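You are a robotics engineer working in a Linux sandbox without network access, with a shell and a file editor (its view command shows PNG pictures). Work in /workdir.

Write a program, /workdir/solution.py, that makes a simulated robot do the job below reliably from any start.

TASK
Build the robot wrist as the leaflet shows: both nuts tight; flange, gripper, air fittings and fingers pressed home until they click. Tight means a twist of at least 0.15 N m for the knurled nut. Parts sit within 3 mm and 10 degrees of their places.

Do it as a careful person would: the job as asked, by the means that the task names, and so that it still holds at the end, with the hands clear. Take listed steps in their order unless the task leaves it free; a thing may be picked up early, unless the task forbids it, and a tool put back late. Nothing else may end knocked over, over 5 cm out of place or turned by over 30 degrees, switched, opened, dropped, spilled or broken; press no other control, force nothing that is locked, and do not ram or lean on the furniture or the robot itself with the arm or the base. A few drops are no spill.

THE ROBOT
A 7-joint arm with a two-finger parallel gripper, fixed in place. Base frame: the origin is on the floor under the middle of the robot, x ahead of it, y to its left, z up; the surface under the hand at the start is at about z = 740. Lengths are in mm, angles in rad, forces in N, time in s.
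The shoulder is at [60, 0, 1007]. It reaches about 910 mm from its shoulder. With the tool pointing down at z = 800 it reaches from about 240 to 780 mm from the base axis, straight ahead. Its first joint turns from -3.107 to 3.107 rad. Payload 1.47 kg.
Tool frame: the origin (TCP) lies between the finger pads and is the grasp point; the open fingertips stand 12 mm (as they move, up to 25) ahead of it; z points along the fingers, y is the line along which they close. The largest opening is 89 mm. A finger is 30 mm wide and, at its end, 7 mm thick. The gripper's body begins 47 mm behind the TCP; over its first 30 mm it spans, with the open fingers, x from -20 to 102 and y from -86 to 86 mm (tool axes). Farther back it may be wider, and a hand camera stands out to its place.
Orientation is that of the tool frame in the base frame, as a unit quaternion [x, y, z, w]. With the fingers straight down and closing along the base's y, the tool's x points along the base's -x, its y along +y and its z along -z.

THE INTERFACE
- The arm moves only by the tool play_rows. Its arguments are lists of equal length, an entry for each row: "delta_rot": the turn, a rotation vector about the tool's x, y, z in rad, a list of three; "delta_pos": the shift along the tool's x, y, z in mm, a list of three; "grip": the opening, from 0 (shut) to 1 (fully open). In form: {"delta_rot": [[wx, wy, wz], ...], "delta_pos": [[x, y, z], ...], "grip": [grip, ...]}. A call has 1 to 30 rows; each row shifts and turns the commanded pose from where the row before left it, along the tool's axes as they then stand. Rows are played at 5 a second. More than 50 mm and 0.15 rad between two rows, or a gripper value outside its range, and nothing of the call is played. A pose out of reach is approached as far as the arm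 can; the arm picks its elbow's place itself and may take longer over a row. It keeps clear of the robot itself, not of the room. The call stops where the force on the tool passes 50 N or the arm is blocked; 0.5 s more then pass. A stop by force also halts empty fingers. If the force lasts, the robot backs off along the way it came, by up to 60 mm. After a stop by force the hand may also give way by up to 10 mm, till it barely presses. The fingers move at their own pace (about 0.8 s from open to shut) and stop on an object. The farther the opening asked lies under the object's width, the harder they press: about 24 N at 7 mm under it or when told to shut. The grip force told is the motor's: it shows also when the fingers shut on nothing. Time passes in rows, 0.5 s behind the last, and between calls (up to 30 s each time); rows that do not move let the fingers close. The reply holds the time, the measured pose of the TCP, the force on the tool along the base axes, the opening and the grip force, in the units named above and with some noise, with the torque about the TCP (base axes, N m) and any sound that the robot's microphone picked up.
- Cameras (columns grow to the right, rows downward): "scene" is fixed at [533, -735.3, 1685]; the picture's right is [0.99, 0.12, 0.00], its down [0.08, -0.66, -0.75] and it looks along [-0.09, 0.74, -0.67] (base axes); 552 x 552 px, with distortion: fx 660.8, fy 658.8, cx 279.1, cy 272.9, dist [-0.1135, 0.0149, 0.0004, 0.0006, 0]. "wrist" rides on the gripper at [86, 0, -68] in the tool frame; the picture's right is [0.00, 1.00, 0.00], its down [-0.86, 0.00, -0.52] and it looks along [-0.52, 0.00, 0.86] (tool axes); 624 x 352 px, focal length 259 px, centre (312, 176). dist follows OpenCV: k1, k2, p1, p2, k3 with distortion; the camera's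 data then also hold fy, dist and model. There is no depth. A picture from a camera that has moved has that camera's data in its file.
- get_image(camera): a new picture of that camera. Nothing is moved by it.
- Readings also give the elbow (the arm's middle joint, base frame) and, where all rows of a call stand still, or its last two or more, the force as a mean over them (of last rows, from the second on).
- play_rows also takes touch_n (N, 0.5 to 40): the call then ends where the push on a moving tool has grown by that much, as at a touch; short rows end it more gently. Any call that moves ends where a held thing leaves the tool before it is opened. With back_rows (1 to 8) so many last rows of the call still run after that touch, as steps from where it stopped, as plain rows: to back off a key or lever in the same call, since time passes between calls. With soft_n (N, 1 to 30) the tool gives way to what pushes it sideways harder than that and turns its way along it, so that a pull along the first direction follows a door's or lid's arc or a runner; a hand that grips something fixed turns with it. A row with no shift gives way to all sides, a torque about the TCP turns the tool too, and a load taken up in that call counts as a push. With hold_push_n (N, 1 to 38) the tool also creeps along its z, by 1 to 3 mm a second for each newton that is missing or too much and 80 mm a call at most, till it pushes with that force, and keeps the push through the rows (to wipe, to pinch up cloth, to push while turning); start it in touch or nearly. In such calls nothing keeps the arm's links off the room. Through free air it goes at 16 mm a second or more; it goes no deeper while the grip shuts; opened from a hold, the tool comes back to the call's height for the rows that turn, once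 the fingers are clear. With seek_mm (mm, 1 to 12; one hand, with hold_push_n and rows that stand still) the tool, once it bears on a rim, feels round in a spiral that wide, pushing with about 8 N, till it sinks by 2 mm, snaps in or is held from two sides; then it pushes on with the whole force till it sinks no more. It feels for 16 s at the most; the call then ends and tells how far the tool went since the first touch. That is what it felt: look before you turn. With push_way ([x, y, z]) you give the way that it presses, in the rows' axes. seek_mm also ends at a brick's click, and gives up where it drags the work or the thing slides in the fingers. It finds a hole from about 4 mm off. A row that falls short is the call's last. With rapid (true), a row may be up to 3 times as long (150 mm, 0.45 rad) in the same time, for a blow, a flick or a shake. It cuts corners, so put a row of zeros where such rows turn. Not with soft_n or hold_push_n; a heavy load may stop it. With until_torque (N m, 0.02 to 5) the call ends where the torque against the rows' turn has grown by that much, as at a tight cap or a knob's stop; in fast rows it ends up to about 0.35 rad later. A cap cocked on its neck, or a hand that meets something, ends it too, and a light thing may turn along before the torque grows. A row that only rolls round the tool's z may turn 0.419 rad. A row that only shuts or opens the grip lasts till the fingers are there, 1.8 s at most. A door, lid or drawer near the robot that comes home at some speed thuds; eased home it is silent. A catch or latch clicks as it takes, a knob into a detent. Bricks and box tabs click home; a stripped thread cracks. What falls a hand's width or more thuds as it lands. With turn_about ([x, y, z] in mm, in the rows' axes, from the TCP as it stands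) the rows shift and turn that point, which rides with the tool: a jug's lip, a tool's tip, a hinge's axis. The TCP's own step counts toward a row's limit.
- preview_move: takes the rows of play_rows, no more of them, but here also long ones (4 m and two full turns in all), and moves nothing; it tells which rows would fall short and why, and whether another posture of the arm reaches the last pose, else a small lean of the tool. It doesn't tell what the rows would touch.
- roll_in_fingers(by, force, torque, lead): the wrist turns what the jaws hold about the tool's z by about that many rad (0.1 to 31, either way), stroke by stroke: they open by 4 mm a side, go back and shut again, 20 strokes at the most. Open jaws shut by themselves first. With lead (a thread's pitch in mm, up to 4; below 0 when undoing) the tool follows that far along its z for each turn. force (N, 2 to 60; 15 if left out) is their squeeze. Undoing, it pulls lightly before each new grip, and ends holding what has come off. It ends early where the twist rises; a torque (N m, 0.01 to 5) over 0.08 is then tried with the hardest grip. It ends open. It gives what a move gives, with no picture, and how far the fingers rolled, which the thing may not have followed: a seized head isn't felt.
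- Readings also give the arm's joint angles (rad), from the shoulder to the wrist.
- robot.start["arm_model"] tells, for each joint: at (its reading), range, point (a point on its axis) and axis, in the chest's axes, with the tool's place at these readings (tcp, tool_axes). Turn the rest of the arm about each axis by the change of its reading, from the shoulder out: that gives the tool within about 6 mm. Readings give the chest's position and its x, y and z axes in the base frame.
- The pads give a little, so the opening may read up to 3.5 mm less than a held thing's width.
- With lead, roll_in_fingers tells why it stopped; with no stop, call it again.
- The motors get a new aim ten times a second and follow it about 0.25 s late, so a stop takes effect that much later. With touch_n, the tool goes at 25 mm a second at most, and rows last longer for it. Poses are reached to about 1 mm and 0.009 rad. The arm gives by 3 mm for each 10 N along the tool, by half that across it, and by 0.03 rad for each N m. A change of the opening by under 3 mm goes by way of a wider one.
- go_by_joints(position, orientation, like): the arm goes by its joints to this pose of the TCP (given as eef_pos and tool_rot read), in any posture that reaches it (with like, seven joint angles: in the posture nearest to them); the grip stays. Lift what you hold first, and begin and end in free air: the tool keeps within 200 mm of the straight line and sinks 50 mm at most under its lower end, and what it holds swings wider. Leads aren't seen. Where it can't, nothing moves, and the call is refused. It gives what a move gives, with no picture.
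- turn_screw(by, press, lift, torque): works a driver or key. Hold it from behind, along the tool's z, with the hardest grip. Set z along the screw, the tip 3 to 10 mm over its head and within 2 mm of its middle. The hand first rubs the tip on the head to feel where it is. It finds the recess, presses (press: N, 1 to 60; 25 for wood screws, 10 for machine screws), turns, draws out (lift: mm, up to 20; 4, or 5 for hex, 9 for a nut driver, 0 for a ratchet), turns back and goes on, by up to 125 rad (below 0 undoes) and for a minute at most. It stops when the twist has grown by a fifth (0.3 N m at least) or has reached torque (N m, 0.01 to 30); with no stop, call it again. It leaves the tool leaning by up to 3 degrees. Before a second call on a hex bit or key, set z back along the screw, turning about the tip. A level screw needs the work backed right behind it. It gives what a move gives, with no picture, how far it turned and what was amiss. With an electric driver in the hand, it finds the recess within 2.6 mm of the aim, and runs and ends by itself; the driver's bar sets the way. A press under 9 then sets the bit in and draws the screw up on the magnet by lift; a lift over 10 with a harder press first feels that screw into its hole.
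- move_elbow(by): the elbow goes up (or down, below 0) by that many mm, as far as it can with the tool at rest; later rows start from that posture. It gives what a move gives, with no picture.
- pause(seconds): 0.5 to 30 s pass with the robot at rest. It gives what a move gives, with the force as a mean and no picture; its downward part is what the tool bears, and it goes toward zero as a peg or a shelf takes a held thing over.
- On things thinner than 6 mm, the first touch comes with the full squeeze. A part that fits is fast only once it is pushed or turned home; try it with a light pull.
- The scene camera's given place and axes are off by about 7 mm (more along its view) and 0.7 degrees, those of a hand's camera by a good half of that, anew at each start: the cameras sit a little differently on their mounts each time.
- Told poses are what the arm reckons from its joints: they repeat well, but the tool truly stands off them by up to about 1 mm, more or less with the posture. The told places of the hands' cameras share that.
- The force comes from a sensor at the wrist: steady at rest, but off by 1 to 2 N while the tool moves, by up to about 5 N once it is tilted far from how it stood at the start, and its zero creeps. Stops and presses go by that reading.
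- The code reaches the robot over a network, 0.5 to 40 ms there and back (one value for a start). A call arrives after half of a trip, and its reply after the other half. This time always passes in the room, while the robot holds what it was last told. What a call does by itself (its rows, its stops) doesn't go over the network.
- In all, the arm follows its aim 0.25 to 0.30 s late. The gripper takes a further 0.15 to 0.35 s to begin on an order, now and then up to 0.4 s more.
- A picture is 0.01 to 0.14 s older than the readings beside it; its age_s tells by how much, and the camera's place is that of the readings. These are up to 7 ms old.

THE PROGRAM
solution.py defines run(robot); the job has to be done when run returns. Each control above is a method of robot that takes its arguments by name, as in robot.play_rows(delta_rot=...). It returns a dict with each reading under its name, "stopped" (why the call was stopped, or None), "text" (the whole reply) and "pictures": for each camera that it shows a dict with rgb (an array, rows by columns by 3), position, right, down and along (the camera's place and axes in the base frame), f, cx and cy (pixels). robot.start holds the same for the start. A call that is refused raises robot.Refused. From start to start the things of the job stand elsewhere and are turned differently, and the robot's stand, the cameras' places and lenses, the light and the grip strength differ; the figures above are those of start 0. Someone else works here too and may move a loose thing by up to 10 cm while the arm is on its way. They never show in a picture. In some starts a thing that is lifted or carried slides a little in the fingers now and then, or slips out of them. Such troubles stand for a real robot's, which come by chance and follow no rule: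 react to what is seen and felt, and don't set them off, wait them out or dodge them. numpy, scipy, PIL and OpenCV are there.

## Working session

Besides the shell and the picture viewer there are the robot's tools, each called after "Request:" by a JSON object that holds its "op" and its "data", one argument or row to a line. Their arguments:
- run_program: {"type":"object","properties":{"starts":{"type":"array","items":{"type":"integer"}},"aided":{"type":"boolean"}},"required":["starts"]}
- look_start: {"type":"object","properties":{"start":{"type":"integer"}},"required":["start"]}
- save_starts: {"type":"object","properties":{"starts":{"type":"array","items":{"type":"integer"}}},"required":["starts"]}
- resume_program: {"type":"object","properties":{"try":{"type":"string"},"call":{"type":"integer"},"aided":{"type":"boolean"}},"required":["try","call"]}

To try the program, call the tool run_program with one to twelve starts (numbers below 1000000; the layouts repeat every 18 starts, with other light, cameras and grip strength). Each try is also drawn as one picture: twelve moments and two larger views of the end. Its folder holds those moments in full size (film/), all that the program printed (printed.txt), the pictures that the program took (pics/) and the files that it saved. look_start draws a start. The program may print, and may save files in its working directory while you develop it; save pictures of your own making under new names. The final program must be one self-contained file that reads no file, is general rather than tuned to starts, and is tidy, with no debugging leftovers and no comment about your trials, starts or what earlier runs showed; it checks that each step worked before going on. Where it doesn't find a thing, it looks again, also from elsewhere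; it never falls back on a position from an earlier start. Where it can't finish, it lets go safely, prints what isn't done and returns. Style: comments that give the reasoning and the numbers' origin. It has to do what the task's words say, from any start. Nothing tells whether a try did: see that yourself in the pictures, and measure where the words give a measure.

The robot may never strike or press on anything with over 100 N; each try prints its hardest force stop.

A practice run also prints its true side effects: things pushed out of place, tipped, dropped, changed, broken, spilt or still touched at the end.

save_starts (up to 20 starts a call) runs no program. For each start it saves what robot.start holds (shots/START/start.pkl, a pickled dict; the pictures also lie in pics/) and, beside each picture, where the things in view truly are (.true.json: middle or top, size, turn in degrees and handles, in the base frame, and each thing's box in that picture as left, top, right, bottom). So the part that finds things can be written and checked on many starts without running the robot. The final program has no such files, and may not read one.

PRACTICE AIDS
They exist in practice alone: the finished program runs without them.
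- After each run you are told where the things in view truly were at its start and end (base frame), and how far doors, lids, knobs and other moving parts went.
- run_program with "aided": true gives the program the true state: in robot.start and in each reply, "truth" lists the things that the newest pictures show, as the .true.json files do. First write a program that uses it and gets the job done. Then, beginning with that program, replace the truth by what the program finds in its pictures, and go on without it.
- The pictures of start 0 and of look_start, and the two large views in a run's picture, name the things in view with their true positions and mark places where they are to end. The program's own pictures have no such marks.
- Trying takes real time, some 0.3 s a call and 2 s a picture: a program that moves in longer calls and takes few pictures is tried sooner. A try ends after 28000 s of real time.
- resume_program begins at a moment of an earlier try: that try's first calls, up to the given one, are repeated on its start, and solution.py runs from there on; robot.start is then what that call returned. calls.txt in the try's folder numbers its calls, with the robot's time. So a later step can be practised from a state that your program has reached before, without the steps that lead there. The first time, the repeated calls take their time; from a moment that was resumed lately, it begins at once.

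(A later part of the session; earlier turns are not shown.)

```bash
cd /workdir && cat src/50_survey.py
```

```text
# ------------------------------------------------------------------- surveying the table

BORDER = 30   # the scene camera's errors move the table's outline by up to this much
# The way in which a colour differs from the table's, in the plane of log(R/G), log(B/G).
HUES = {"grey": 45, "red": -3, "orange": -36, "yellow": -68, "blue": 115, "green": -150}


@dataclass
class Table:
    front: np.ndarray  # the middle of its front edge: x leads across it, y along it
    depth: float
    length: float


def find_table(picture):
    """The rectangle round the green in the scene camera's picture."""
    r, g, b = cv2.split(np.log(cv2.GaussianBlur(np.float32(picture["rgb"]), (0, 0), 1) + 12))
    green = (g - (r + b) / 2 > 0.06) & (g > np.maximum(r, b)) & (g > 4)
    green = cv2.morphologyEx(green.astype(np.uint8), cv2.MORPH_OPEN, np.ones((7, 7)))
    if green.mean() < 0.03:
        raise Trouble("the table is not in sight")
    _, labels, stats, _ = cv2.connectedComponentsWithStats(green)
    areas = stats[1:, cv2.CC_STAT_AREA]
    pixels = np.argwhere(np.isin(labels, 1 + np.flatnonzero(areas > 0.1 * areas.max())))[:, ::-1]
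    lens = np.array([[picture["f"], 0, picture["cx"]],
                     [0, picture.get("fy", picture["f"]), picture["cy"]], [0, 0, 1]])
    xy = cv2.undistortPoints(cv2.convexHull(np.float32(pixels)), lens,
                             np.array(picture.get("dist", [0] * 5), float))[:, 0]
    rays = np.c_[xy, np.ones(len(xy))] @ [picture["right"], picture["down"], picture["along"]]
    eye = np.array(picture["position"])
    points = eye + rays * (TABLE - eye[2]) / rays[:, 2:]
    middle, sides, angle = cv2.minAreaRect(np.float32(points[:, :2]))
    T = pose(*middle, TABLE, angle * DEG + (np.pi / 2 if sides[0] > sides[1] else 0))
    if apply(inv(T), SHOULDER)[0] > 0:
        T = T @ pose(yaw=np.pi)
    return Table(T @ pose(-min(sides) / 2), min(sides), max(sides))


def off_table(view):
    """How each pixel's two hue values and brightness differ from the bare table's near it.

    The table is a pale but very even green. The second result marks where it is
    overexposed to white, like bare metal. None if there is too little table.
    """
    rgb = cv2.GaussianBlur(view.rgb.astype(np.float32), (0, 0), 0.7)
    r, g, b = cv2.split(np.log(rgb + 12))
    greenness, clipped, least = g - (r + b) / 2, rgb[..., 1] > 251, rgb.min(2)
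    greenish = (greenness > 0.06) & (g > 4.3) & ~clipped
    if greenish.mean() < 0.003:
        return None
    # The table's green clips first; what it would have been follows from red and blue.
    pale = clipped & (rgb[..., 1] > np.maximum(rgb[..., 0], rgb[..., 2]) + 2)
    g = np.where(pale, np.maximum(g, (r + b) / 2 + np.median(greenness[greenish])), g)
    tones = cv2.merge([np.float32(tone) for tone in (r - g, b - g, (r + g + b) / 3)])
    tones -= np.median(tones[greenish], 0)
    bare = (np.abs(tones) < [0.05, 0.05, 0.35]).all(2)

    def near(image, mask, blur=15):
        blurred = [cv2.GaussianBlur(np.float32(i), (0, 0), blur) for i in (image * mask, mask)]
        return (blurred[0] + 0.02 * np.median(image[mask])) / (blurred[1] + 0.02)

    glare = (least > 243) & (near(least, bare | (least > 243), 35) > 241)
    return cv2.merge([tone - near(tone, mask)
                      for tone, mask in zip(cv2.split(tones), (bare, bare, bare | glare))]), glare


def crop(image, corner, size):
    """A square cut from the image, filled up with zeros beyond its border."""
    return cv2.warpAffine(image, np.c_[np.eye(2), -corner], (size, size), flags=cv2.INTER_NEAREST)


@dataclass
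class Layer:
    """One picture laid onto the table's surface."""
    eye: np.ndarray
    tones: np.ndarray   # against the bare table's
    filled: np.ndarray  # 0 for bare table, 1 for a thing
    open: np.ndarray    # 1 where the picture tells something that is not yet explained
    glare: np.ndarray = None

    def evidence(self, colour):
        """For each cell: 1 for that colour, 0 for another or none, -1 for bare table."""
        a, b, light = cv2.split(self.tones)
        size, dark = np.hypot(a, b), np.clip((-0.45 - light) / 0.4, 0, 1)
        if colour in ("any", "black"):
            match = dark * (size < 0.25) if colour == "black" else 1.0
        else:
            off = np.abs(wrap(np.arctan2(b, a) - HUES[colour] * DEG)) / DEG
            match = ((size < 0.25) * (1 - 0.5 * dark) if colour == "grey"
                     else np.clip((28 - off) / 16, 0, 1) * (size > 0.1))
        return np.float32((self.filled * match - (1 - self.filled)) * self.open)


class Chart:
    """Pictures from several places, laid onto the table's surface.

    In each layer a thing shows as the shadow that it would cast from the camera. It
    stands where these shadows overlap, and their lengths tell its height.
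    """

    def __init__(self, views, table, grain=2.0):
        self.grain = grain  # mm to a cell
        self.axes = table.front @ pose(-BORDER, -table.length / 2 - BORDER)
        self.size = tuple(int((side + 2 * BORDER) / self.grain) for side in (table.depth, table.length))
        floor = self.place(np.dstack(np.meshgrid(*map(np.arange, self.size))))
        self.layers = []
        for view in views:
            tones, glare = off_table(view) or (None, None)
            if tones is None:
                continue
            pixels = np.clip(view.project(floor), -10, 1000)
            tones = sample(tones, pixels, cv2.INTER_LINEAR)
            seen = sample(view.cover(), pixels, cv2.INTER_NEAREST) == 0
            glare = sample(np.uint8(glare), pixels, cv2.INTER_NEAREST) > 0
            # Bare metal differs from the table by 0.15 in hue. Where it mirrors the table
            # it is only darker, by some 0.25; soft shade reaches 0.1.
            hue, shade = np.hypot(tones[..., 0], tones[..., 1]), np.abs(tones[..., 2]) - 0.07
            filled = np.minimum(1, np.hypot(hue / 0.09, np.maximum(0, shade) / 0.18))
            self.layers.append(Layer(view.camera[:3, 3], tones, filled, np.uint8(seen & ~glare), seen & glare))
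        if not self.layers:
            raise Trouble("the table is not in sight")

    def trim(self):
        """Takes out what lies beyond the table's edge."""
        inner = np.zeros(self.size[::-1])  # where glare can only be the table's
        inset = int(2.5 * BORDER / self.grain)
        inner[inset:-inset, inset:-inset] = 1
        votes = sum(layer.glare * inner + layer.open * np.sign(0.4 - layer.filled) for layer in self.layers)
        bare = cv2.morphologyEx(np.uint8(votes > 0), cv2.MORPH_OPEN, np.ones((9, 9)))
        if not bare.any():
            raise Trouble("the table is not in sight")
        top = cv2.fillConvexPoly(0 * bare, cv2.convexHull(cv2.findNonZero(bare)), 1)
        top = cv2.erode(top, np.ones((7, 7)))
        self.top = top  # dev
        for layer in self.layers:
            layer.open &= top
        return self

    def cell(self, points):
        return apply(inv(self.axes), points)[..., :2] / self.grain

    def place(self, cells):
        return self.axes[:3, 3] + np.asarray(cells, float) * self.grain @ self.axes[:3, :2].T

    def lifted(self, layer, image, height):
        """An image of the layer as it would be had it been laid onto a plane so high."""
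        scale = 1 - height / (layer.eye[2] - TABLE)
        lift = np.c_[scale * np.eye(2), (1 - scale) * self.cell(layer.eye)]
        return cv2.warpAffine(np.float32(image), lift, self.size)

    def taken(self, height=7.0):
        """Cells at that height that all pictures show filled by something not yet explained."""
        total, count, least = 0, 0, 1
        for layer in self.layers:
            filled = self.lifted(layer, layer.filled, height)
            seen = self.lifted(layer, layer.open, height) > 0.5
            total, count = total + filled * seen, count + seen
            least = np.minimum(least, filled + 1 - seen)
        return np.uint8((total > 0.5 * count) & (least > 0.2))

    def shadow(self, layer, solids, corner, size):
        eye, mask = layer.eye, np.zeros(size[::-1], np.uint8)
        for solid in solids:
            cast = eye + (solid - eye) * (TABLE - eye[2]) / np.minimum(solid[:, 2:] - eye[2], -30)
            hull = cv2.convexHull(np.float32(self.cell(cast) - corner))
            cv2.fillConvexPoly(mask, np.int32(np.round(hull * 16)), 1, shift=4)
        return mask

    def account_for(self, solids, margin):
        """Takes what the solids hide out of the chart, and their shade within the margin."""
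        solids = [np.vstack([solid, solid * [1, 1, 0] + [0, 0, TABLE]]) for solid in solids]
        ring = cv2.getStructuringElement(cv2.MORPH_ELLIPSE, (2 * int(margin / self.grain) + 1,) * 2)
        for layer in self.layers:
            layer.open &= 1 - cv2.dilate(self.shadow(layer, solids, 0, self.size), ring)

    def find_flat(self, colour, height, outline, yaws, around=None):
        """Where a large level face of that colour lies, with bare table around it if given.

        Gives the pose on the table, and the share of the face that the pictures bear out.
        """
        total = sum(self.lifted(layer, layer.evidence(colour), height) for layer in self.layers)
        count = sum(self.lifted(layer, layer.open, height) for layer in self.layers)
        evidence = total / np.maximum(count, 1)
        half = int(np.linalg.norm(outline if around is None else around, axis=1).max() / self.grain) + 1
        best = (-np.inf, None)
        for yaw in yaws:
            template = np.zeros((2 * half + 1,) * 2, np.float32)
            for polygon, value in ((around, -1), (outline, 1)):
                if polygon is not None:
                    corners = polygon @ pose(yaw=yaw)[:2, :2].T / self.grain + half
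                    cv2.fillConvexPoly(template, np.int32(np.round(corners * 16)), value, shift=4)
            gains = cv2.filter2D(evidence, -1, template, borderType=cv2.BORDER_CONSTANT)
            _, gain, _, at = cv2.minMaxLoc(gains / np.abs(template).sum())
            if gain > best[0]:
                best = (gain, self.axes @ pose(at[0] * self.grain, at[1] * self.grain, 0, yaw))
        return best[1], best[0]

    def find_large(self, name):
        """The frame, the holder or a plate, by the top of its first solid; None if it isn't there."""
        kind = KINDS[name]
        face = np.split(kind.solids[0], 2)[1]
        T, share = self.find_flat(kind.colour, kind.rests + face[0, 2], face[:, :2],
                                  np.arange(0, 180, 3) * DEG)
        log("   large", name, T, share)
        return Thing(name, T @ pose(z=kind.rests)) if share > 0.3 else None

    def find_leaflet(self):
        """The leaflet, by its foot: a long straight edge with bare table before it."""
        T, share = self.find_flat("any", 0, slab(40, 420, x=20), np.arange(-60, 60, 1.5) * DEG,
                                  around=slab(44, 430, x=2))
        log("   leaflet", T, share)
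        return Thing("leaflet", T) if share > 0.5 else None

    def match(self, name, kind, spot, radius):
        """Where near the spot a thing of that kind explains the pictures best.

        Gives the evidence that it covers, how sure that is (0 to 1), and the thing. It is
        sure where three pictures or more show its shape filled and bare table round it.
        """
        slack, half = int(radius / self.grain) + 1, int((kind.radius + 1.3 * kind.height) / self.grain) + 2
        middle = np.round(self.cell(spot))
        corner, span = middle - half - slack, 2 * (half + slack) + 1
        layers = [Layer(layer.eye, *(crop(i, corner, span) for i in (layer.tones, layer.filled, layer.open)))
                  for layer in self.layers]
        layers = [(layer, layer.evidence(kind.colour)) for layer in layers if layer.open.any()]
        count = int(2 * np.pi * kind.radius / (2.5 * self.grain) / kind.turns) if kind.turns else 1
        best = (-np.inf, None)
        for yaw in np.arange(count) * 2 * np.pi / count / max(kind.turns, 1):
            thing = Thing(name, pose(*self.place(middle), yaw), kind)
            solids, gains = thing.solids(), np.zeros((2 * slack + 1,) * 2, np.float32)
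            for layer, evidence in layers:
                mask = self.shadow(layer, solids, middle - half, (2 * half + 1,) * 2)
                gains += cv2.matchTemplate(evidence, np.float32(mask), cv2.TM_CCORR)
            _, gain, _, at = cv2.minMaxLoc(gains)
            if gain > best[0]:
                best = (gain, Thing(name, pose(*self.place(middle + at - slack), yaw), kind))
        gain, thing = best
        area, whole, ring, clear = 0, [1], 1, 0
        for layer, _ in layers:
            mask = self.shadow(layer, thing.solids(), corner, (span, span))
            seen = (mask & layer.open).sum()
            if seen:
                around = cv2.dilate(mask, np.ones((11, 11))) > cv2.dilate(mask, np.ones((5, 5)))
                area, ring = area + seen, ring + around.sum()
                clear += ((1 - layer.filled) * layer.open)[around].sum()
                whole.append(mask.sum())
        return gain, gain / max(area, 2.5 * np.median(whole)) * (0.4 + 0.6 * clear / ring), thing

    def find_small(self, names, before, refuted):
        """Explains what is left on the table by the named things, the thickest patch first.

        Gives the things that it found, and the best guesses at the patches left over.
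        What stood there before comes first, and what a close look has refuted last.
        Only where nothing stood before, and not in the first survey, can a thing lie fallen.
        """
        trials, guesses = [], []
        for patch in range(len(names) + 20):
            depth = cv2.distanceTransform(self.taken(), cv2.DIST_L2, 5) * self.grain
            _, thickness, _, cell = cv2.minMaxLoc(depth)
            if thickness < 3:
                break
            spot, matches = self.place(cell), []
            known = [old.name for old in before or () if apart(old.pose, pose(*spot)) < 12]
            for name in sorted(set(names)):
                kind = KINDS[name]
                size = np.abs(np.vstack(kind.solids)[:, :2]).max()
                if 0.5 * thickness < size < 6 * thickness:
                    matches += [self.match(name, stance, spot, 8 + 0.8 * size)
                                for stance in ([kind] if known or before is None else kind.stances)]
            matches = [(gain * share, share, thing) for gain, share, thing in matches if share > 0.18]
            if matches:
                most, surety, thing = max(matches, key=lambda m: m[0])
                for worth, share, t in matches:
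                    doubts = sum(old.name == t.name and apart(old.pose, t.pose) < 12 for old in refuted)
                    trust = (2 if t.name in known else 1) / (1 + 1.5 * doubts)
                    trials.append((trust * share * worth / most, patch, t))
                if surety > 0.4:
                    guesses.append((patch, thing))
                self.account_for(thing.solids(), 12 if thickness > 20 else 6)
            self.account_for([prism(disc(thickness, *spot[:2]), TABLE, TABLE + 7)], 4)
        names, found = list(names), {}
        for score, patch, thing in sorted(trials, key=lambda t: -t[0]):
            if thing.name in names and patch not in found and score > 0.1:
                thing.share = score  # dev
                found[patch] = thing
                names.remove(thing.name)
        return list(found.values()), [thing for patch, thing in guesses if patch not in found]
```

```bash
cd /workdir && cat src/60_plan.py
```

```text
# ----------------------------------------------------------------- choosing grips and ways

GAPES = (16.0, 11.0, 7.0)  # how much wider than a part the fingers come down, as room allows
LET_GO = 4.0    # how much they open to leave it
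SLIDE = 11.0    # a carried part may hang this much lower in the fingers than it was gripped
BERTH = 20.0    # what hand and load keep from other things on their way


def skin(solids):
    """Points on the solids' upper edges and sides: the hand comes from above."""
    points = [np.zeros((0, 3))]
    for solid in solids:
        low, high = np.split(solid, 2)
        levels = np.arange(1, 0, -20 / max(20, np.linalg.norm(high[0] - low[0])))
        points += [along_loop(low + (high - low) * k, 5)[:, :3] for k in levels] + [low]
    return np.vstack(points)


def hand_boxes(openings):
    """The hand at each of the openings, as boxes that are open toward the arm.

    A row is x from, x to, y from, y to (on both sides) and the box's front end. The sizes
    are the task's and those seen in pictures.
    """
    boxes = [(-20, 20, 0, 70, -47), (62, 104, 0, 24, -47), (-42, 42, 0, 45, -77),
             (20, 70, 0, 10, -80)]
    for opening in openings:
        tip, gap = tip_length(opening), opening / 2
        boxes += [(-15, 15, gap, gap + 7.5, tip), (-15, 15, gap, gap + 10, tip - 7),
                  (-15, 15, gap, gap + 13, tip - 17), (-16, 16, gap, gap + 20, tip - 30),
                  (-20, 20, gap, 60 + 0.6 * gap, tip - 50)]
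    return np.array(boxes)


def hand_points(openings):
    return np.array([(x, side * y, z) for x0, x1, y0, y1, z in hand_boxes(openings)
                     for x in np.linspace(x0, x1, 3) for y in np.linspace(y0, y1, 3)
                     for side in SIDES])


def clearance(tool, openings, points):
    """The least distance of hand and wrist to the points; below 0 if it meets them or the table."""
    x0, x1, y0, y1, z1 = hand_boxes(openings).T
    lowest = min((x * tool[2, 0] - y1 * abs(tool[2, 1]) + z1 * tool[2, 2]).min() for x in (x0, x1))
    wrist = wrist_of(tool)[0]
    if min(tool[2, 3] + lowest, wrist[2] - WRIST_SIZE) < TABLE + 0.7:
        return -1.0
    room = np.linalg.norm(points - wrist, axis=1).min(initial=200) - WRIST_SIZE
    p = apply(inv(tool), points)
    x, y, z = p[(np.hypot(p[:, 0], p[:, 1]) < 150) & (p[:, 2] < 60)].T[..., None]
    out = np.array([np.maximum(x0 - x, x - x1), np.maximum(y0 - abs(y), abs(y) - y1), z - z1])
    return (np.linalg.norm(np.maximum(out, 0), axis=0) + np.minimum(out.max(0), 0)).min(initial=min(room, 50))


def grip_on(thing, yaw, lean=0.0, tilt=0.0):
    """The tool's pose in a standing part's axes.

    A leaning finger dips with one corner, so the part is then taken nearer to that corner.
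    """
    kind = thing.kind
    span = kind.span(pose(yaw=yaw))
    corner = np.clip(lean / (30 * DEG), -1, 1) * (0 if thing.name in PLATES else 9)
    dip = (15 - abs(corner)) * abs(np.sin(lean)) + (span / 2 + 10) * abs(np.sin(tilt))
    tips = max(kind.tips, thing.ground + 1.5 - thing.pose[2, 3]) + dip
    return pointing_down(0, 0, tips, yaw, lean, tilt) @ pose(corner, 0, -tip_length(min(span, OPEN)))


def awkwardness(tool, headroom, openings, points):
    """The cost of working in this pose and up to headroom over it; infinite if it can't be."""
    reach = min(spare_reach(shifted(tool, z=h)) for h in (0, headroom))
    if reach < 3 or max(openings) > OPEN:
        return np.inf
    if abs(roll_of(tool)) > ROLL_LIMIT or elbow_up(tool)[5] < BEND_LIMIT:
        return np.inf
    room = clearance(tool, openings, points)
    if room < 0.5:
        return np.inf
    return 40 / (1 + min(room, 20)) + 0.3 * roll_of(tool) ** 2


def short_of_seat(kind, grip):
    """How far over its seat a part is let go, so that the fingertips miss the seat's rim."""
    tips = apply(grip, [(x, 0, tip_length(kind.span(grip))) for x in (-15, 15)])[:, 2].min()
    return max(0.0, kind.sunk + 1 - tips)


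def best_landing(kind, grip, seat, points):
    """The cheapest of the tool poses that bring a held part to its seat, with its cost."""
    count, short, span = kind.turns or 24, short_of_seat(kind, grip), kind.span(grip)
    tools = [seat @ pose(yaw=2 * np.pi * k / count) @ grip for k in range(count)]
    costs = [awkwardness(shifted(tool, z=short), kind.lead + SLIDE, (span, span + LET_GO), points)
             for tool in tools]
    return min(costs), tools[int(np.argmin(costs))]


def best_grip(thing, seat, points):
    """The grip that leaves most room where the thing stands and at its seat; None if none does.

    The hand leans only as far as the arm's reach makes it. Without a seat the part is just
    to be fetched nearer, and the pads need not meet its flats.
    """
    kind, plate = thing.kind, thing.name in PLATES
    yaws = np.arange(24) * np.pi / 12 + bearing_of(thing.pose) - yaw_of(thing.pose)
    if kind.length:
        yaws = np.r_[np.arange(4) * np.pi / 2, [] if seat is not None or plate or kind.fall else yaws]
    best = (np.inf, None)
    for size in np.arange(0, 57 if seat is None else 37, 4) * DEG:
        if best[0] < size / DEG:
            break
        # A thin plate stays level between tilted pads, so for it the hand may also tilt.
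        slants = {(s * size, 0) for s in SIDES} | {(0, s * size / 2) for s in SIDES if plate}
        for slant in slants:
            at_seat = 0 if seat is None else None
            for yaw in yaws:
                grip = grip_on(thing, yaw, *slant)
                span = kind.span(grip)
                # A plain upright grip on the usual flats is the surest.
                cost = size / DEG + 5 * (size > 0) + 40 * (slant[1] != 0) + 8 * (abs(span - kind.width) > 2)
                cost += awkwardness(thing.pose @ grip, 15, (span, span + GAPES[-1]), points)
                if cost < best[0]:
                    if seat is not None and (kind.turns or at_seat is None):
                        at_seat = best_landing(kind, grip, seat, points)[0]
                    best = min(best, (cost + at_seat, grip), key=lambda pair: pair[0])
    return best[1]


def righting_grip(kind):
    """The tool's pose in a lying part's axes from which a quarter turn stands it up.

    The hand comes from the part's top end, leaning by 60 degrees: any more and the wrist
    meets the table, any less and the camera does after the turn.
    """
    corner = pointing_down(apply(kind.stance, [0, 0, kind.fall.pinch])[0], 0, kind.tips + 1, np.pi, 60 * DEG)
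    return corner @ pose(15, 0, -tip_length(kind.width))


def low_route(start, end, outline, points, table):
    """Poses from over the start to over the end, for the outline given in the tool's axes.

    The route bows round the things on the table where that saves climbing over them: a
    part that slips then falls a short way, onto bare table, and can be picked up again.
    """
    def cells(p):
        return tuple(np.moveaxis(np.clip(np.int32(p[..., :2] / 4 + 300), 0, 599), -1, 0))

    relief = np.full((600, 600), TABLE, np.float32)
    np.maximum.at(relief, cells(points), points[:, 2])
    relief = cv2.dilate(relief, cv2.getStructuringElement(cv2.MORPH_ELLIPSE, (int(BERTH / 2) + 1,) * 2))
    first, last = (np.r_[T[:2, 3], roll_of(T), lean_of(T), tilt_of(T)] for T in (start, end))
    way = last - first
    count = int(max(apart(start, end) / 18, np.abs(way[2:]).max() / 0.09)) + 2
    best = (np.inf, None)
    for bow in np.array([0, 0.1, -0.1, 0.2, -0.2, 0.3, -0.3, 0.45, -0.45]):
        tools = []
        for t in np.linspace(0, 1, count):
            x, y, roll, *slant = first + t * way + bow * np.sin(np.pi * t) * np.r_[-way[1], way[0], 0, 0, 0]
            tools.append(within_reach(pointing_down(x, y, TABLE + 80, bearing_of(pose(x, y)) - roll, *slant)))
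        places = np.array([T[:3, 3] for T in tools])
        if bow and apply(inv(table.front), places[count // 4:-count // 4])[:, 0].min() < 40:
            continue  # too near the table's edge
        swept = np.array([apply(at_height(T, 0), outline) for T in tools])
        heights = (relief[cells(swept)] + BERTH - swept[..., 2]).max(1)
        heights[[0, -1]] = np.maximum(heights[[0, -1]], [start[2, 3], end[2, 3]])
        # It climbs no more steeply than 3 in 2, and each 25 mm of height doubles a step's cost.
        steps = np.r_[0, np.maximum(np.linalg.norm(np.diff(places, axis=0), axis=1), 8)]
        along = np.cumsum(steps)
        heights = (heights - 1.5 * np.abs(along - along[:, None])).max(1)
        cost = steps @ (1 + (heights + swept[..., 2].min(1) - TABLE - BERTH) / 25)
        if cost < best[0]:
            best = (cost, [within_reach(at_height(T, z)) for T, z in zip(tools, heights)])
    return best[1]


def free_places(table):
    """Places on the table within easy reach, with x pointing away from the robot."""
    ahead = bearing_of(table.front @ pose(table.depth / 2))
    places = [pose(*SHOULDER[:2], TABLE, ahead + a * DEG) @ pose(r)
              for a in range(-75, 76, 3) for r in range(440, 651, 30)]
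    inside = apply(inv(table.front), [T[:3, 3] for T in places])
    return [T for T, (x, y, _) in zip(places, inside) if x > 60 and abs(y) < table.length / 2 - 80]
```

```bash
cd /workdir && sed -n 1,330p src/70_job.py
```

```text
# ----------------------------------------------------------------------------- the job

CAMERA = np.array([86.0, 0.0, -68.0])  # in the tool's axes, from the task
ATTEMPTS = 6
TOUCH = 4.0     # N; the force reading is off by up to 2 N while the tool moves
SEATED = 1.6    # mm over its seat; a part that is stuck at the mouth stands 5 or more over it
TIGHT = 0.19    # N m: the task's 0.15 and a margin; the pads slip on a nut at about 0.24


class Job:
    def __init__(self, robot):
        self.arm = Arm(robot)
        self.mount = np.zeros(6)
        self.table = self.frame = self.holder = self.rest = self.leaflet = None
        self.views, self.sweeps = [], 0   # the last survey's pictures; surveys begun
        self.surveyed = False             # whether the table has been charted at all
        self.charted = False              # whether what is known of it can still be trusted
        self.on_holder = dict(ON_HOLDER)
        self.loose, self.strays = [], []  # parts still to be fitted; what else is in the way
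        self.refuted = []                 # what a close look did not find
        self.bumps = []                   # points at which the fingers may have met something
        self.built = []                   # fitted parts, posed in the frame's axes
        self.offered = False              # whether the next one may be at its seat already
        self.twist = 0.0                  # how far the play of its keys has let the flange turn
        self.held = self.grip = None      # the part in the hand, and the tool in its axes

    # -- what is where

    def look(self):
        picture = self.arm.robot.get_image(camera="wrist")["pictures"]["wrist"]
        return View(picture, self.arm, self.mount)

    def stack(self):
        return [Thing(part.name, self.frame.pose @ part.pose) for part in self.built]

    def others(self, but=None):
        things = [self.frame, self.holder, self.rest, self.leaflet] + self.stack()
        return [thing for thing in things + self.loose + self.strays if thing is not but]

    def obstacles(self, but=None):
        return np.vstack([skin(solids_of(self.others(but)))] + self.bumps)

    def in_hand(self):
        return self.held and Thing(self.held.name, self.arm.tool @ inv(self.grip), self.held.kind)

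    # -- getting about

    def aloft(self, tool):
        """The pose raised till hand and load pass 18 mm over the wrist as it stands."""
        top = max([TABLE + ROD_TOP] + [solid[:, 2].max() for solid in solids_of(self.stack())])
        points = [(-15, 0, 25), (15, 0, 25), (104, 0, -47)]
        if self.held:
            points += list(apply(inv(self.grip), np.vstack(self.held.kind.solids)))
        return within_reach(shifted(tool, z=max(0, top + 18 - apply(tool, points)[:, 2].min())))

    def drawn_in(self, tool):
        """The pose drawn in so far that the hand can swing and roll before the leaflet."""
        points = skin(solids_of([self.leaflet]))
        high = points[points[:, 2] > tool[2, 3] - 60]
        limit = np.hypot(*(high[:, :2] - SHOULDER[:2]).T).min(initial=2000) - 110
        excess, b = max(0, np.hypot(*(tool[:2, 3] - SHOULDER[:2])) - limit), bearing_of(tool)
        return shifted(tool, -excess * np.cos(b), -excess * np.sin(b))

    def rise(self):
        aim, up = self.arm.aim, self.aloft(self.arm.aim)
        self.arm.move(within_reach(shifted(aim, z=min(50, up[2, 3] - aim[2, 3]))), up, self.drawn_in(up))

    def travel(self, tool):
        """Up, over and down to the pose."""
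        over = self.aloft(tool)
        self.rise()
        self.arm.swing(self.drawn_in(over))
        self.arm.move(over, within_reach(shifted(tool, z=min(40, over[2, 3] - tool[2, 3]))), tool)

    def glide(self, tool):
        """Low over the table to the pose, at the 0.1 m/s or so at which a dropped part stays near."""
        arm, outline = self.arm, hand_points([self.arm.opening, self.arm.grip])
        if self.held:
            outline = np.vstack([outline, apply(inv(self.grip), skin(self.held.kind.solids))])
        route = low_route(arm.aim, tool, outline, self.obstacles(), self.table)
        lifted = at_height(arm.aim, min(route[0][2, 3], arm.aim[2, 3] + 30))
        log("      route", len(route), np.array([T[2, 3] - TABLE for T in route]).round().astype(int)[::3])
        arm.move(within_reach(lifted), *route, tool, halts=0)

    def freed(self, tool):
        """The pose, raised till the open hand has room there."""
        points = self.obstacles()
        while clearance(within_reach(tool), [OPEN], points) < 12 and tool[2, 3] < 1050:
            tool = shifted(tool, z=10)
        return within_reach(tool)

    def vantage(self, thing, like):
        """A pose, turned like the given one, with the camera almost straight over a thing."""
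        lean = lean_of(like)
        points = np.vstack(thing.solids())
        tool = like.copy()
        tool[2, 3] = points[:, 2].max() + 38 + 15 * abs(np.sin(lean))
        eye = apply(tool, CAMERA)
        # Straight down is at the picture's upper edge, so the camera stands a little beyond.
        out = pose(yaw=yaw_of(like))[:2, 0]
        beyond = 14 + np.ptp(points[:, :2] @ out) / 2 - (eye[2] - points[:, 2].max()) * np.sin(lean)
        tool[:2, 3] += points[:, :2].mean(0) + out * beyond - eye[:2]
        return self.freed(tool)

    def look_round(self, spot, height):
        """Pictures of a spot from four sides, with the open hand so high over it."""
        self.arm.grip, views = OPEN, []
        for roll in np.radians([135, 45, -45, -135]) * np.copysign(1, roll_of(self.arm.aim)):
            tool = pointing_down(*spot[:2, 3], TABLE + height, bearing_of(spot) - roll)
            self.travel(self.freed(tool))
            views.append(self.look())
        return views

    # -- the survey

    def sweep(self):
        """Pictures along the table, by turns of its front and of its back, anew each time.

        From 330 mm up the camera sees 450 mm across the table and 800 along it.
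        """
        arm, front = self.arm, self.table.front
        self.rise()
        arm.grip = 0
        places = np.linspace(-1, 1, 11) * (self.table.length / 2 - 180) + (0, 40, -40)[self.sweeps % 3]
        if apply(inv(front), arm.aim[:3, 3])[1] > 0:
            places = places[::-1]
        self.sweeps += 1
        views = []
        for k, y in enumerate(places, self.sweeps):
            x, lean = ((270, 42), (180, 31))[k % 2]
            tool = pointing_down(0, 0, 0, yaw_of(front), lean * DEG)
            tool[:3, 3] = apply(front, [x, y, 330]) - apply(tool, CAMERA)
            arm.swing(self.aloft(tool))
            arm.move(arm.aim)
            views.append(self.look())
        return views

    def calibrate(self, views):
        chart = Chart(views, self.table).trim()
        self.find_leaflet(chart)
        frame = chart.find_large("frame")
        if not frame:
            raise Trouble("the wrist frame is not in sight")
        mount, share = calibrate(self.look_round(frame.pose, ROD_TOP + 45), views, frame.pose)
        log("mount", mount[:3], mount[3:] / DEG, share)
        if share < 0.55:
            raise Trouble("the pictures of the wrist frame don't agree")
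        self.mount = mount

    def find_leaflet(self, chart):
        self.leaflet = chart.find_leaflet() or self.leaflet
        if self.leaflet:
            chart.account_for(self.leaflet.solids(), 16)
        elif self.sweeps < 3:
            raise Trouble("the leaflet, which the hand must miss, is not in sight")

    def find_base(self, chart, name, load):
        """The frame or the holder, with the load on it taken out of the chart."""
        thing = chart.find_large(name)
        if thing:
            thing.pose, share = settle(self.views, thing.kind, thing.pose, load)
            log("   settled", thing.pose, share)
        if not thing or share < 0.4:
            raise Trouble(f"the {name} is not in sight")
        chart.account_for(thing.solids() + [apply(thing.pose, s) for s in solids_of(load)], 12)
        return thing

    def find_plates(self, chart, names):
        """The plates lie side by side on a rest, 81 mm apart, unless one has been moved."""
        plates = [plate for plate in map(chart.find_large, names) if plate]
        if len(plates) == 2 and abs(apart(plates[0].pose, plates[1].pose) - 81) < 8:
            a, b = (plate.pose[:2, 3] for plate in plates)
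            self.rest = Thing("plate rest", pose(*(a + b) / 2, TABLE, np.arctan2(*(a - b)[::-1]) + np.pi / 2))
        for plate in plates:
            if self.rest and apart(plate.pose, self.rest.pose) > 70:
                plate.pose[2, 3] = TABLE
        chart.account_for(solids_of(plates + [self.rest]), 12)
        return plates

    def survey(self):
        """Finds everything on the table anew."""
        if not self.table:
            self.table = find_table(self.arm.robot.get_image(camera="scene")["pictures"]["scene"])
        self.views = self.sweep()
        if not self.mount.any():
            self.calibrate(self.views)
        self.take_stock()

    def take_stock(self):
        chart = Chart(self.views, self.table).trim()
        self.find_leaflet(chart)
        self.frame = self.find_base(chart, "frame", self.built)
        waiting = [Thing(*item) for item in self.on_holder.items()]
        self.holder = self.find_base(chart, "holder", waiting)
        names = [step[0] for step in STEPS[len(self.built):] if step[0] not in self.on_holder]
        plates = self.find_plates(chart, [name for name in PLATES if name in names])
        before = [thing for thing in self.loose if not (thing.moved or thing.kind.fall or thing in self.refuted)]
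        small, self.strays = chart.find_small([name for name in names if name not in PLATES],
                                              before if self.surveyed else None, self.refuted)
        for new in small if self.surveyed else ():
            new.moved = not any(old.name == new.name and apart(old.pose, new.pose) < 8 for old in before)
        self.loose = plates + small + [Thing(t.name, self.holder.pose @ t.pose) for t in waiting]
        self.surveyed = self.charted = True
        log_stock(self, chart)

    # -- picking

    def choose_grip(self, thing, seat=None):
        """The tool's pose on the thing, and whether it suits the seat; None if there is no room."""
        points = self.obstacles(but=thing)
        for goal in (seat, None):
            grip = best_grip(thing, goal, points)
            if grip is not None:
                return thing.pose @ grip, goal is seat
        return thing.pose @ grip_on(thing, bearing_of(thing.pose) - yaw_of(thing.pose)), None

    def look_at(self, thing, like, sides=()):
        """A picture from over the thing, and one from each place so far ahead and aside."""
        self.arm.grip = OPEN
        tool = self.vantage(thing, like)
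        self.travel(tool)
        views = [self.look()]
        for ahead, aside in sides:
            self.glide(self.freed(shifted(tool, *pose(yaw=yaw_of(tool))[:2, :2] @ [ahead, aside])))
            views.append(self.look())
        # The survey places things to 2 or 3 mm, which is too rough in a tight spot.
        for other in self.loose:
            if other is not thing and not other.moved and apart(other.pose, thing.pose) < 70:
                found, share = locate(views[0], other.kind, other.pose, 5, 12 * DEG)
                if share > 0.7:
                    other.pose = found
        return views

    def inspect(self, thing, like, first):
        """Finds a standing part's exact pose in a close picture."""
        kind, motor = thing.kind, thing.name == "stepper motor"
        # The survey tells how the long things lie; a key's turn shows only from near.
        known = thing.name in PLATES or thing.name in self.on_holder or not first
        views = self.look_at(thing, like, [(10, 40), (10, -40)] if motor and not known else ())
        found, share = locate(views[0], kind, thing.pose, 9, 8 * DEG if known else np.pi / (4 if motor else 2))
        log("   seen", inv(thing.pose) @ found, share)
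        show(views[0], kind, found)
        # Up to 0.65 of a standing part's edges can also be found on a fallen one.
        if share < (0.68 if kind.falls and not thing.examined and thing.name not in ON_HOLDER else 0.5):
            self.refuted.append(thing)
            raise Trouble("it doesn't stand where it stood")
        thing.pose = face_plug(views, found) if motor and not known else found

    def examine(self, thing):
        """Finds out, from its outline seen from three sides, how a part has come to rest."""
        views = self.look_at(thing, self.choose_grip(thing)[0], [(65, 60), (65, -60)])
        spot = thing.pose[:3, 3]
        chart = Chart(views, Table(pose(*spot) @ pose(-60), 120, 120), grain=0.6)
        chart.account_for(solids_of(self.others(but=thing)), 4)
        matches = [chart.match(thing.name, kind, spot, 25) for kind in KINDS[thing.name].stances]
        _, share, found = max(matches, key=lambda match: match[0])
        log_examined(self, thing, views, matches, found)
        if share < 0.4:
            self.refuted.append(thing)
            raise Trouble("it is not where it was")
        thing.pose, thing.kind, thing.moved, thing.examined = found.pose, found.kind, False, True

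    def pick(self, thing, seat, turn_known=False):
        """Looks closely at a standing part and grips it. True if that grip suits the seat."""
        # Looked at with the hand turned as for the grip, the camera's errors are the same
        # here and at the seat, and cancel.
        kind, tool = thing.kind, self.choose_grip(thing, seat)[0]
        for first in (not turn_known, False):
            self.inspect(thing, tool, first)
            like, (tool, suits) = tool, self.choose_grip(thing, seat)
            if np.linalg.norm(rotvec_of(inv(like) @ tool)) < 35 * DEG:
                break
        if suits is None:
            raise Trouble("there is no room to grip it")
        self.take(thing, tool, None if suits else min(kind.width, kind.length or OPEN))
        if suits and kind.length:  # the pads have squared it
            self.grip = pose(yaw=-wrap(yaw_of(self.grip), np.pi / 2)) @ self.grip
        self.on_holder.pop(thing.name, None)
        return suits

    def fetch(self, thing, seat, turn_known=False):
        """Grips a part for its seat, after setting it down nearer if it takes that."""
        if not self.pick(thing, seat, turn_known):
            self.stow()
            if not self.pick(thing, seat):
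                raise Trouble("no grip on it suits its seat")

    def come_down(self, tool, thing, span):
        """Brings the open fingers down around a part that is so wide."""
        arm, points = self.arm, self.obstacles(but=thing)
        arm.grip = min(OPEN, span + next((gape for gape in GAPES if clearance(
            shifted(tool, z=3), [span + gape], points) > 4.5), GAPES[-1]))
        log("   grip: lean", lean_of(tool) / DEG, tilt_of(tool) / DEG, "roll", roll_of(tool) / DEG, "gape", arm.grip - span, "room", clearance(tool, (span, arm.grip), points))
        tips = apply(tool, hand_points([arm.grip]))[:, 2].min()
        self.glide(within_reach(shifted(tool, z=np.vstack(thing.solids())[:, 2].max() + 8 - tips)))
        if arm.feel(TOUCH, (tool, 3)) and arm.missed(tool) > 1.5:
            self.bumps.append(apply(arm.tool, [(0, side * (arm.grip / 2 + 8), 25) for side in SIDES]))
            raise Trouble("the fingers met something on their way down")

    def take(self, thing, tool, least=None, most=None):
        """Grips a thing. Its size between the pads is known, or in that range. They centre it."""
        arm, span = self.arm, thing.kind.span(inv(thing.pose) @ tool)
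        least, most = least or span, most or span
        self.come_down(tool, thing, most)
        if thing.kind.fall and thing.kind.fall.pinch:
            # A lying part is low, so the fingers feel for the ground and stay just over it.
            arm.feel(TOUCH, (shifted(tool, z=-4), 0.7))
            log("   ground", arm.tool[:3, 3] - tool[:3, 3], arm.force)
            arm.move(at_height(tool, arm.tool[2, 3] + 1))
        arm.fingers(0)
        log("   gripped", arm.opening, arm.reply["grasp_force"], arm.force, inv(tool) @ arm.tool)
        # The pads give by up to 3.5 mm.
        if not max(0.6, least - 3.5) < arm.opening < most + 2:
            raise Trouble(f"the fingers shut to {arm.opening} mm")
        part = inv(arm.tool) @ thing.pose
        part[1, 3] -= apply(part, [0, 0, thing.kind.height / 2])[1]
        self.held, self.grip = thing, inv(part)
        self.loose = [other for other in self.loose if other is not thing]

    def holding(self):
        """Shut on nothing, the fingers read 0."""
        return self.held is not None and self.arm.opening > 0.6

    def release(self, by=LET_GO):
        self.held = None
        self.arm.fingers(self.arm.opening + by)

    # -- setting down, and righting what has fallen

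    def free_place(self, stance, *grips):
```

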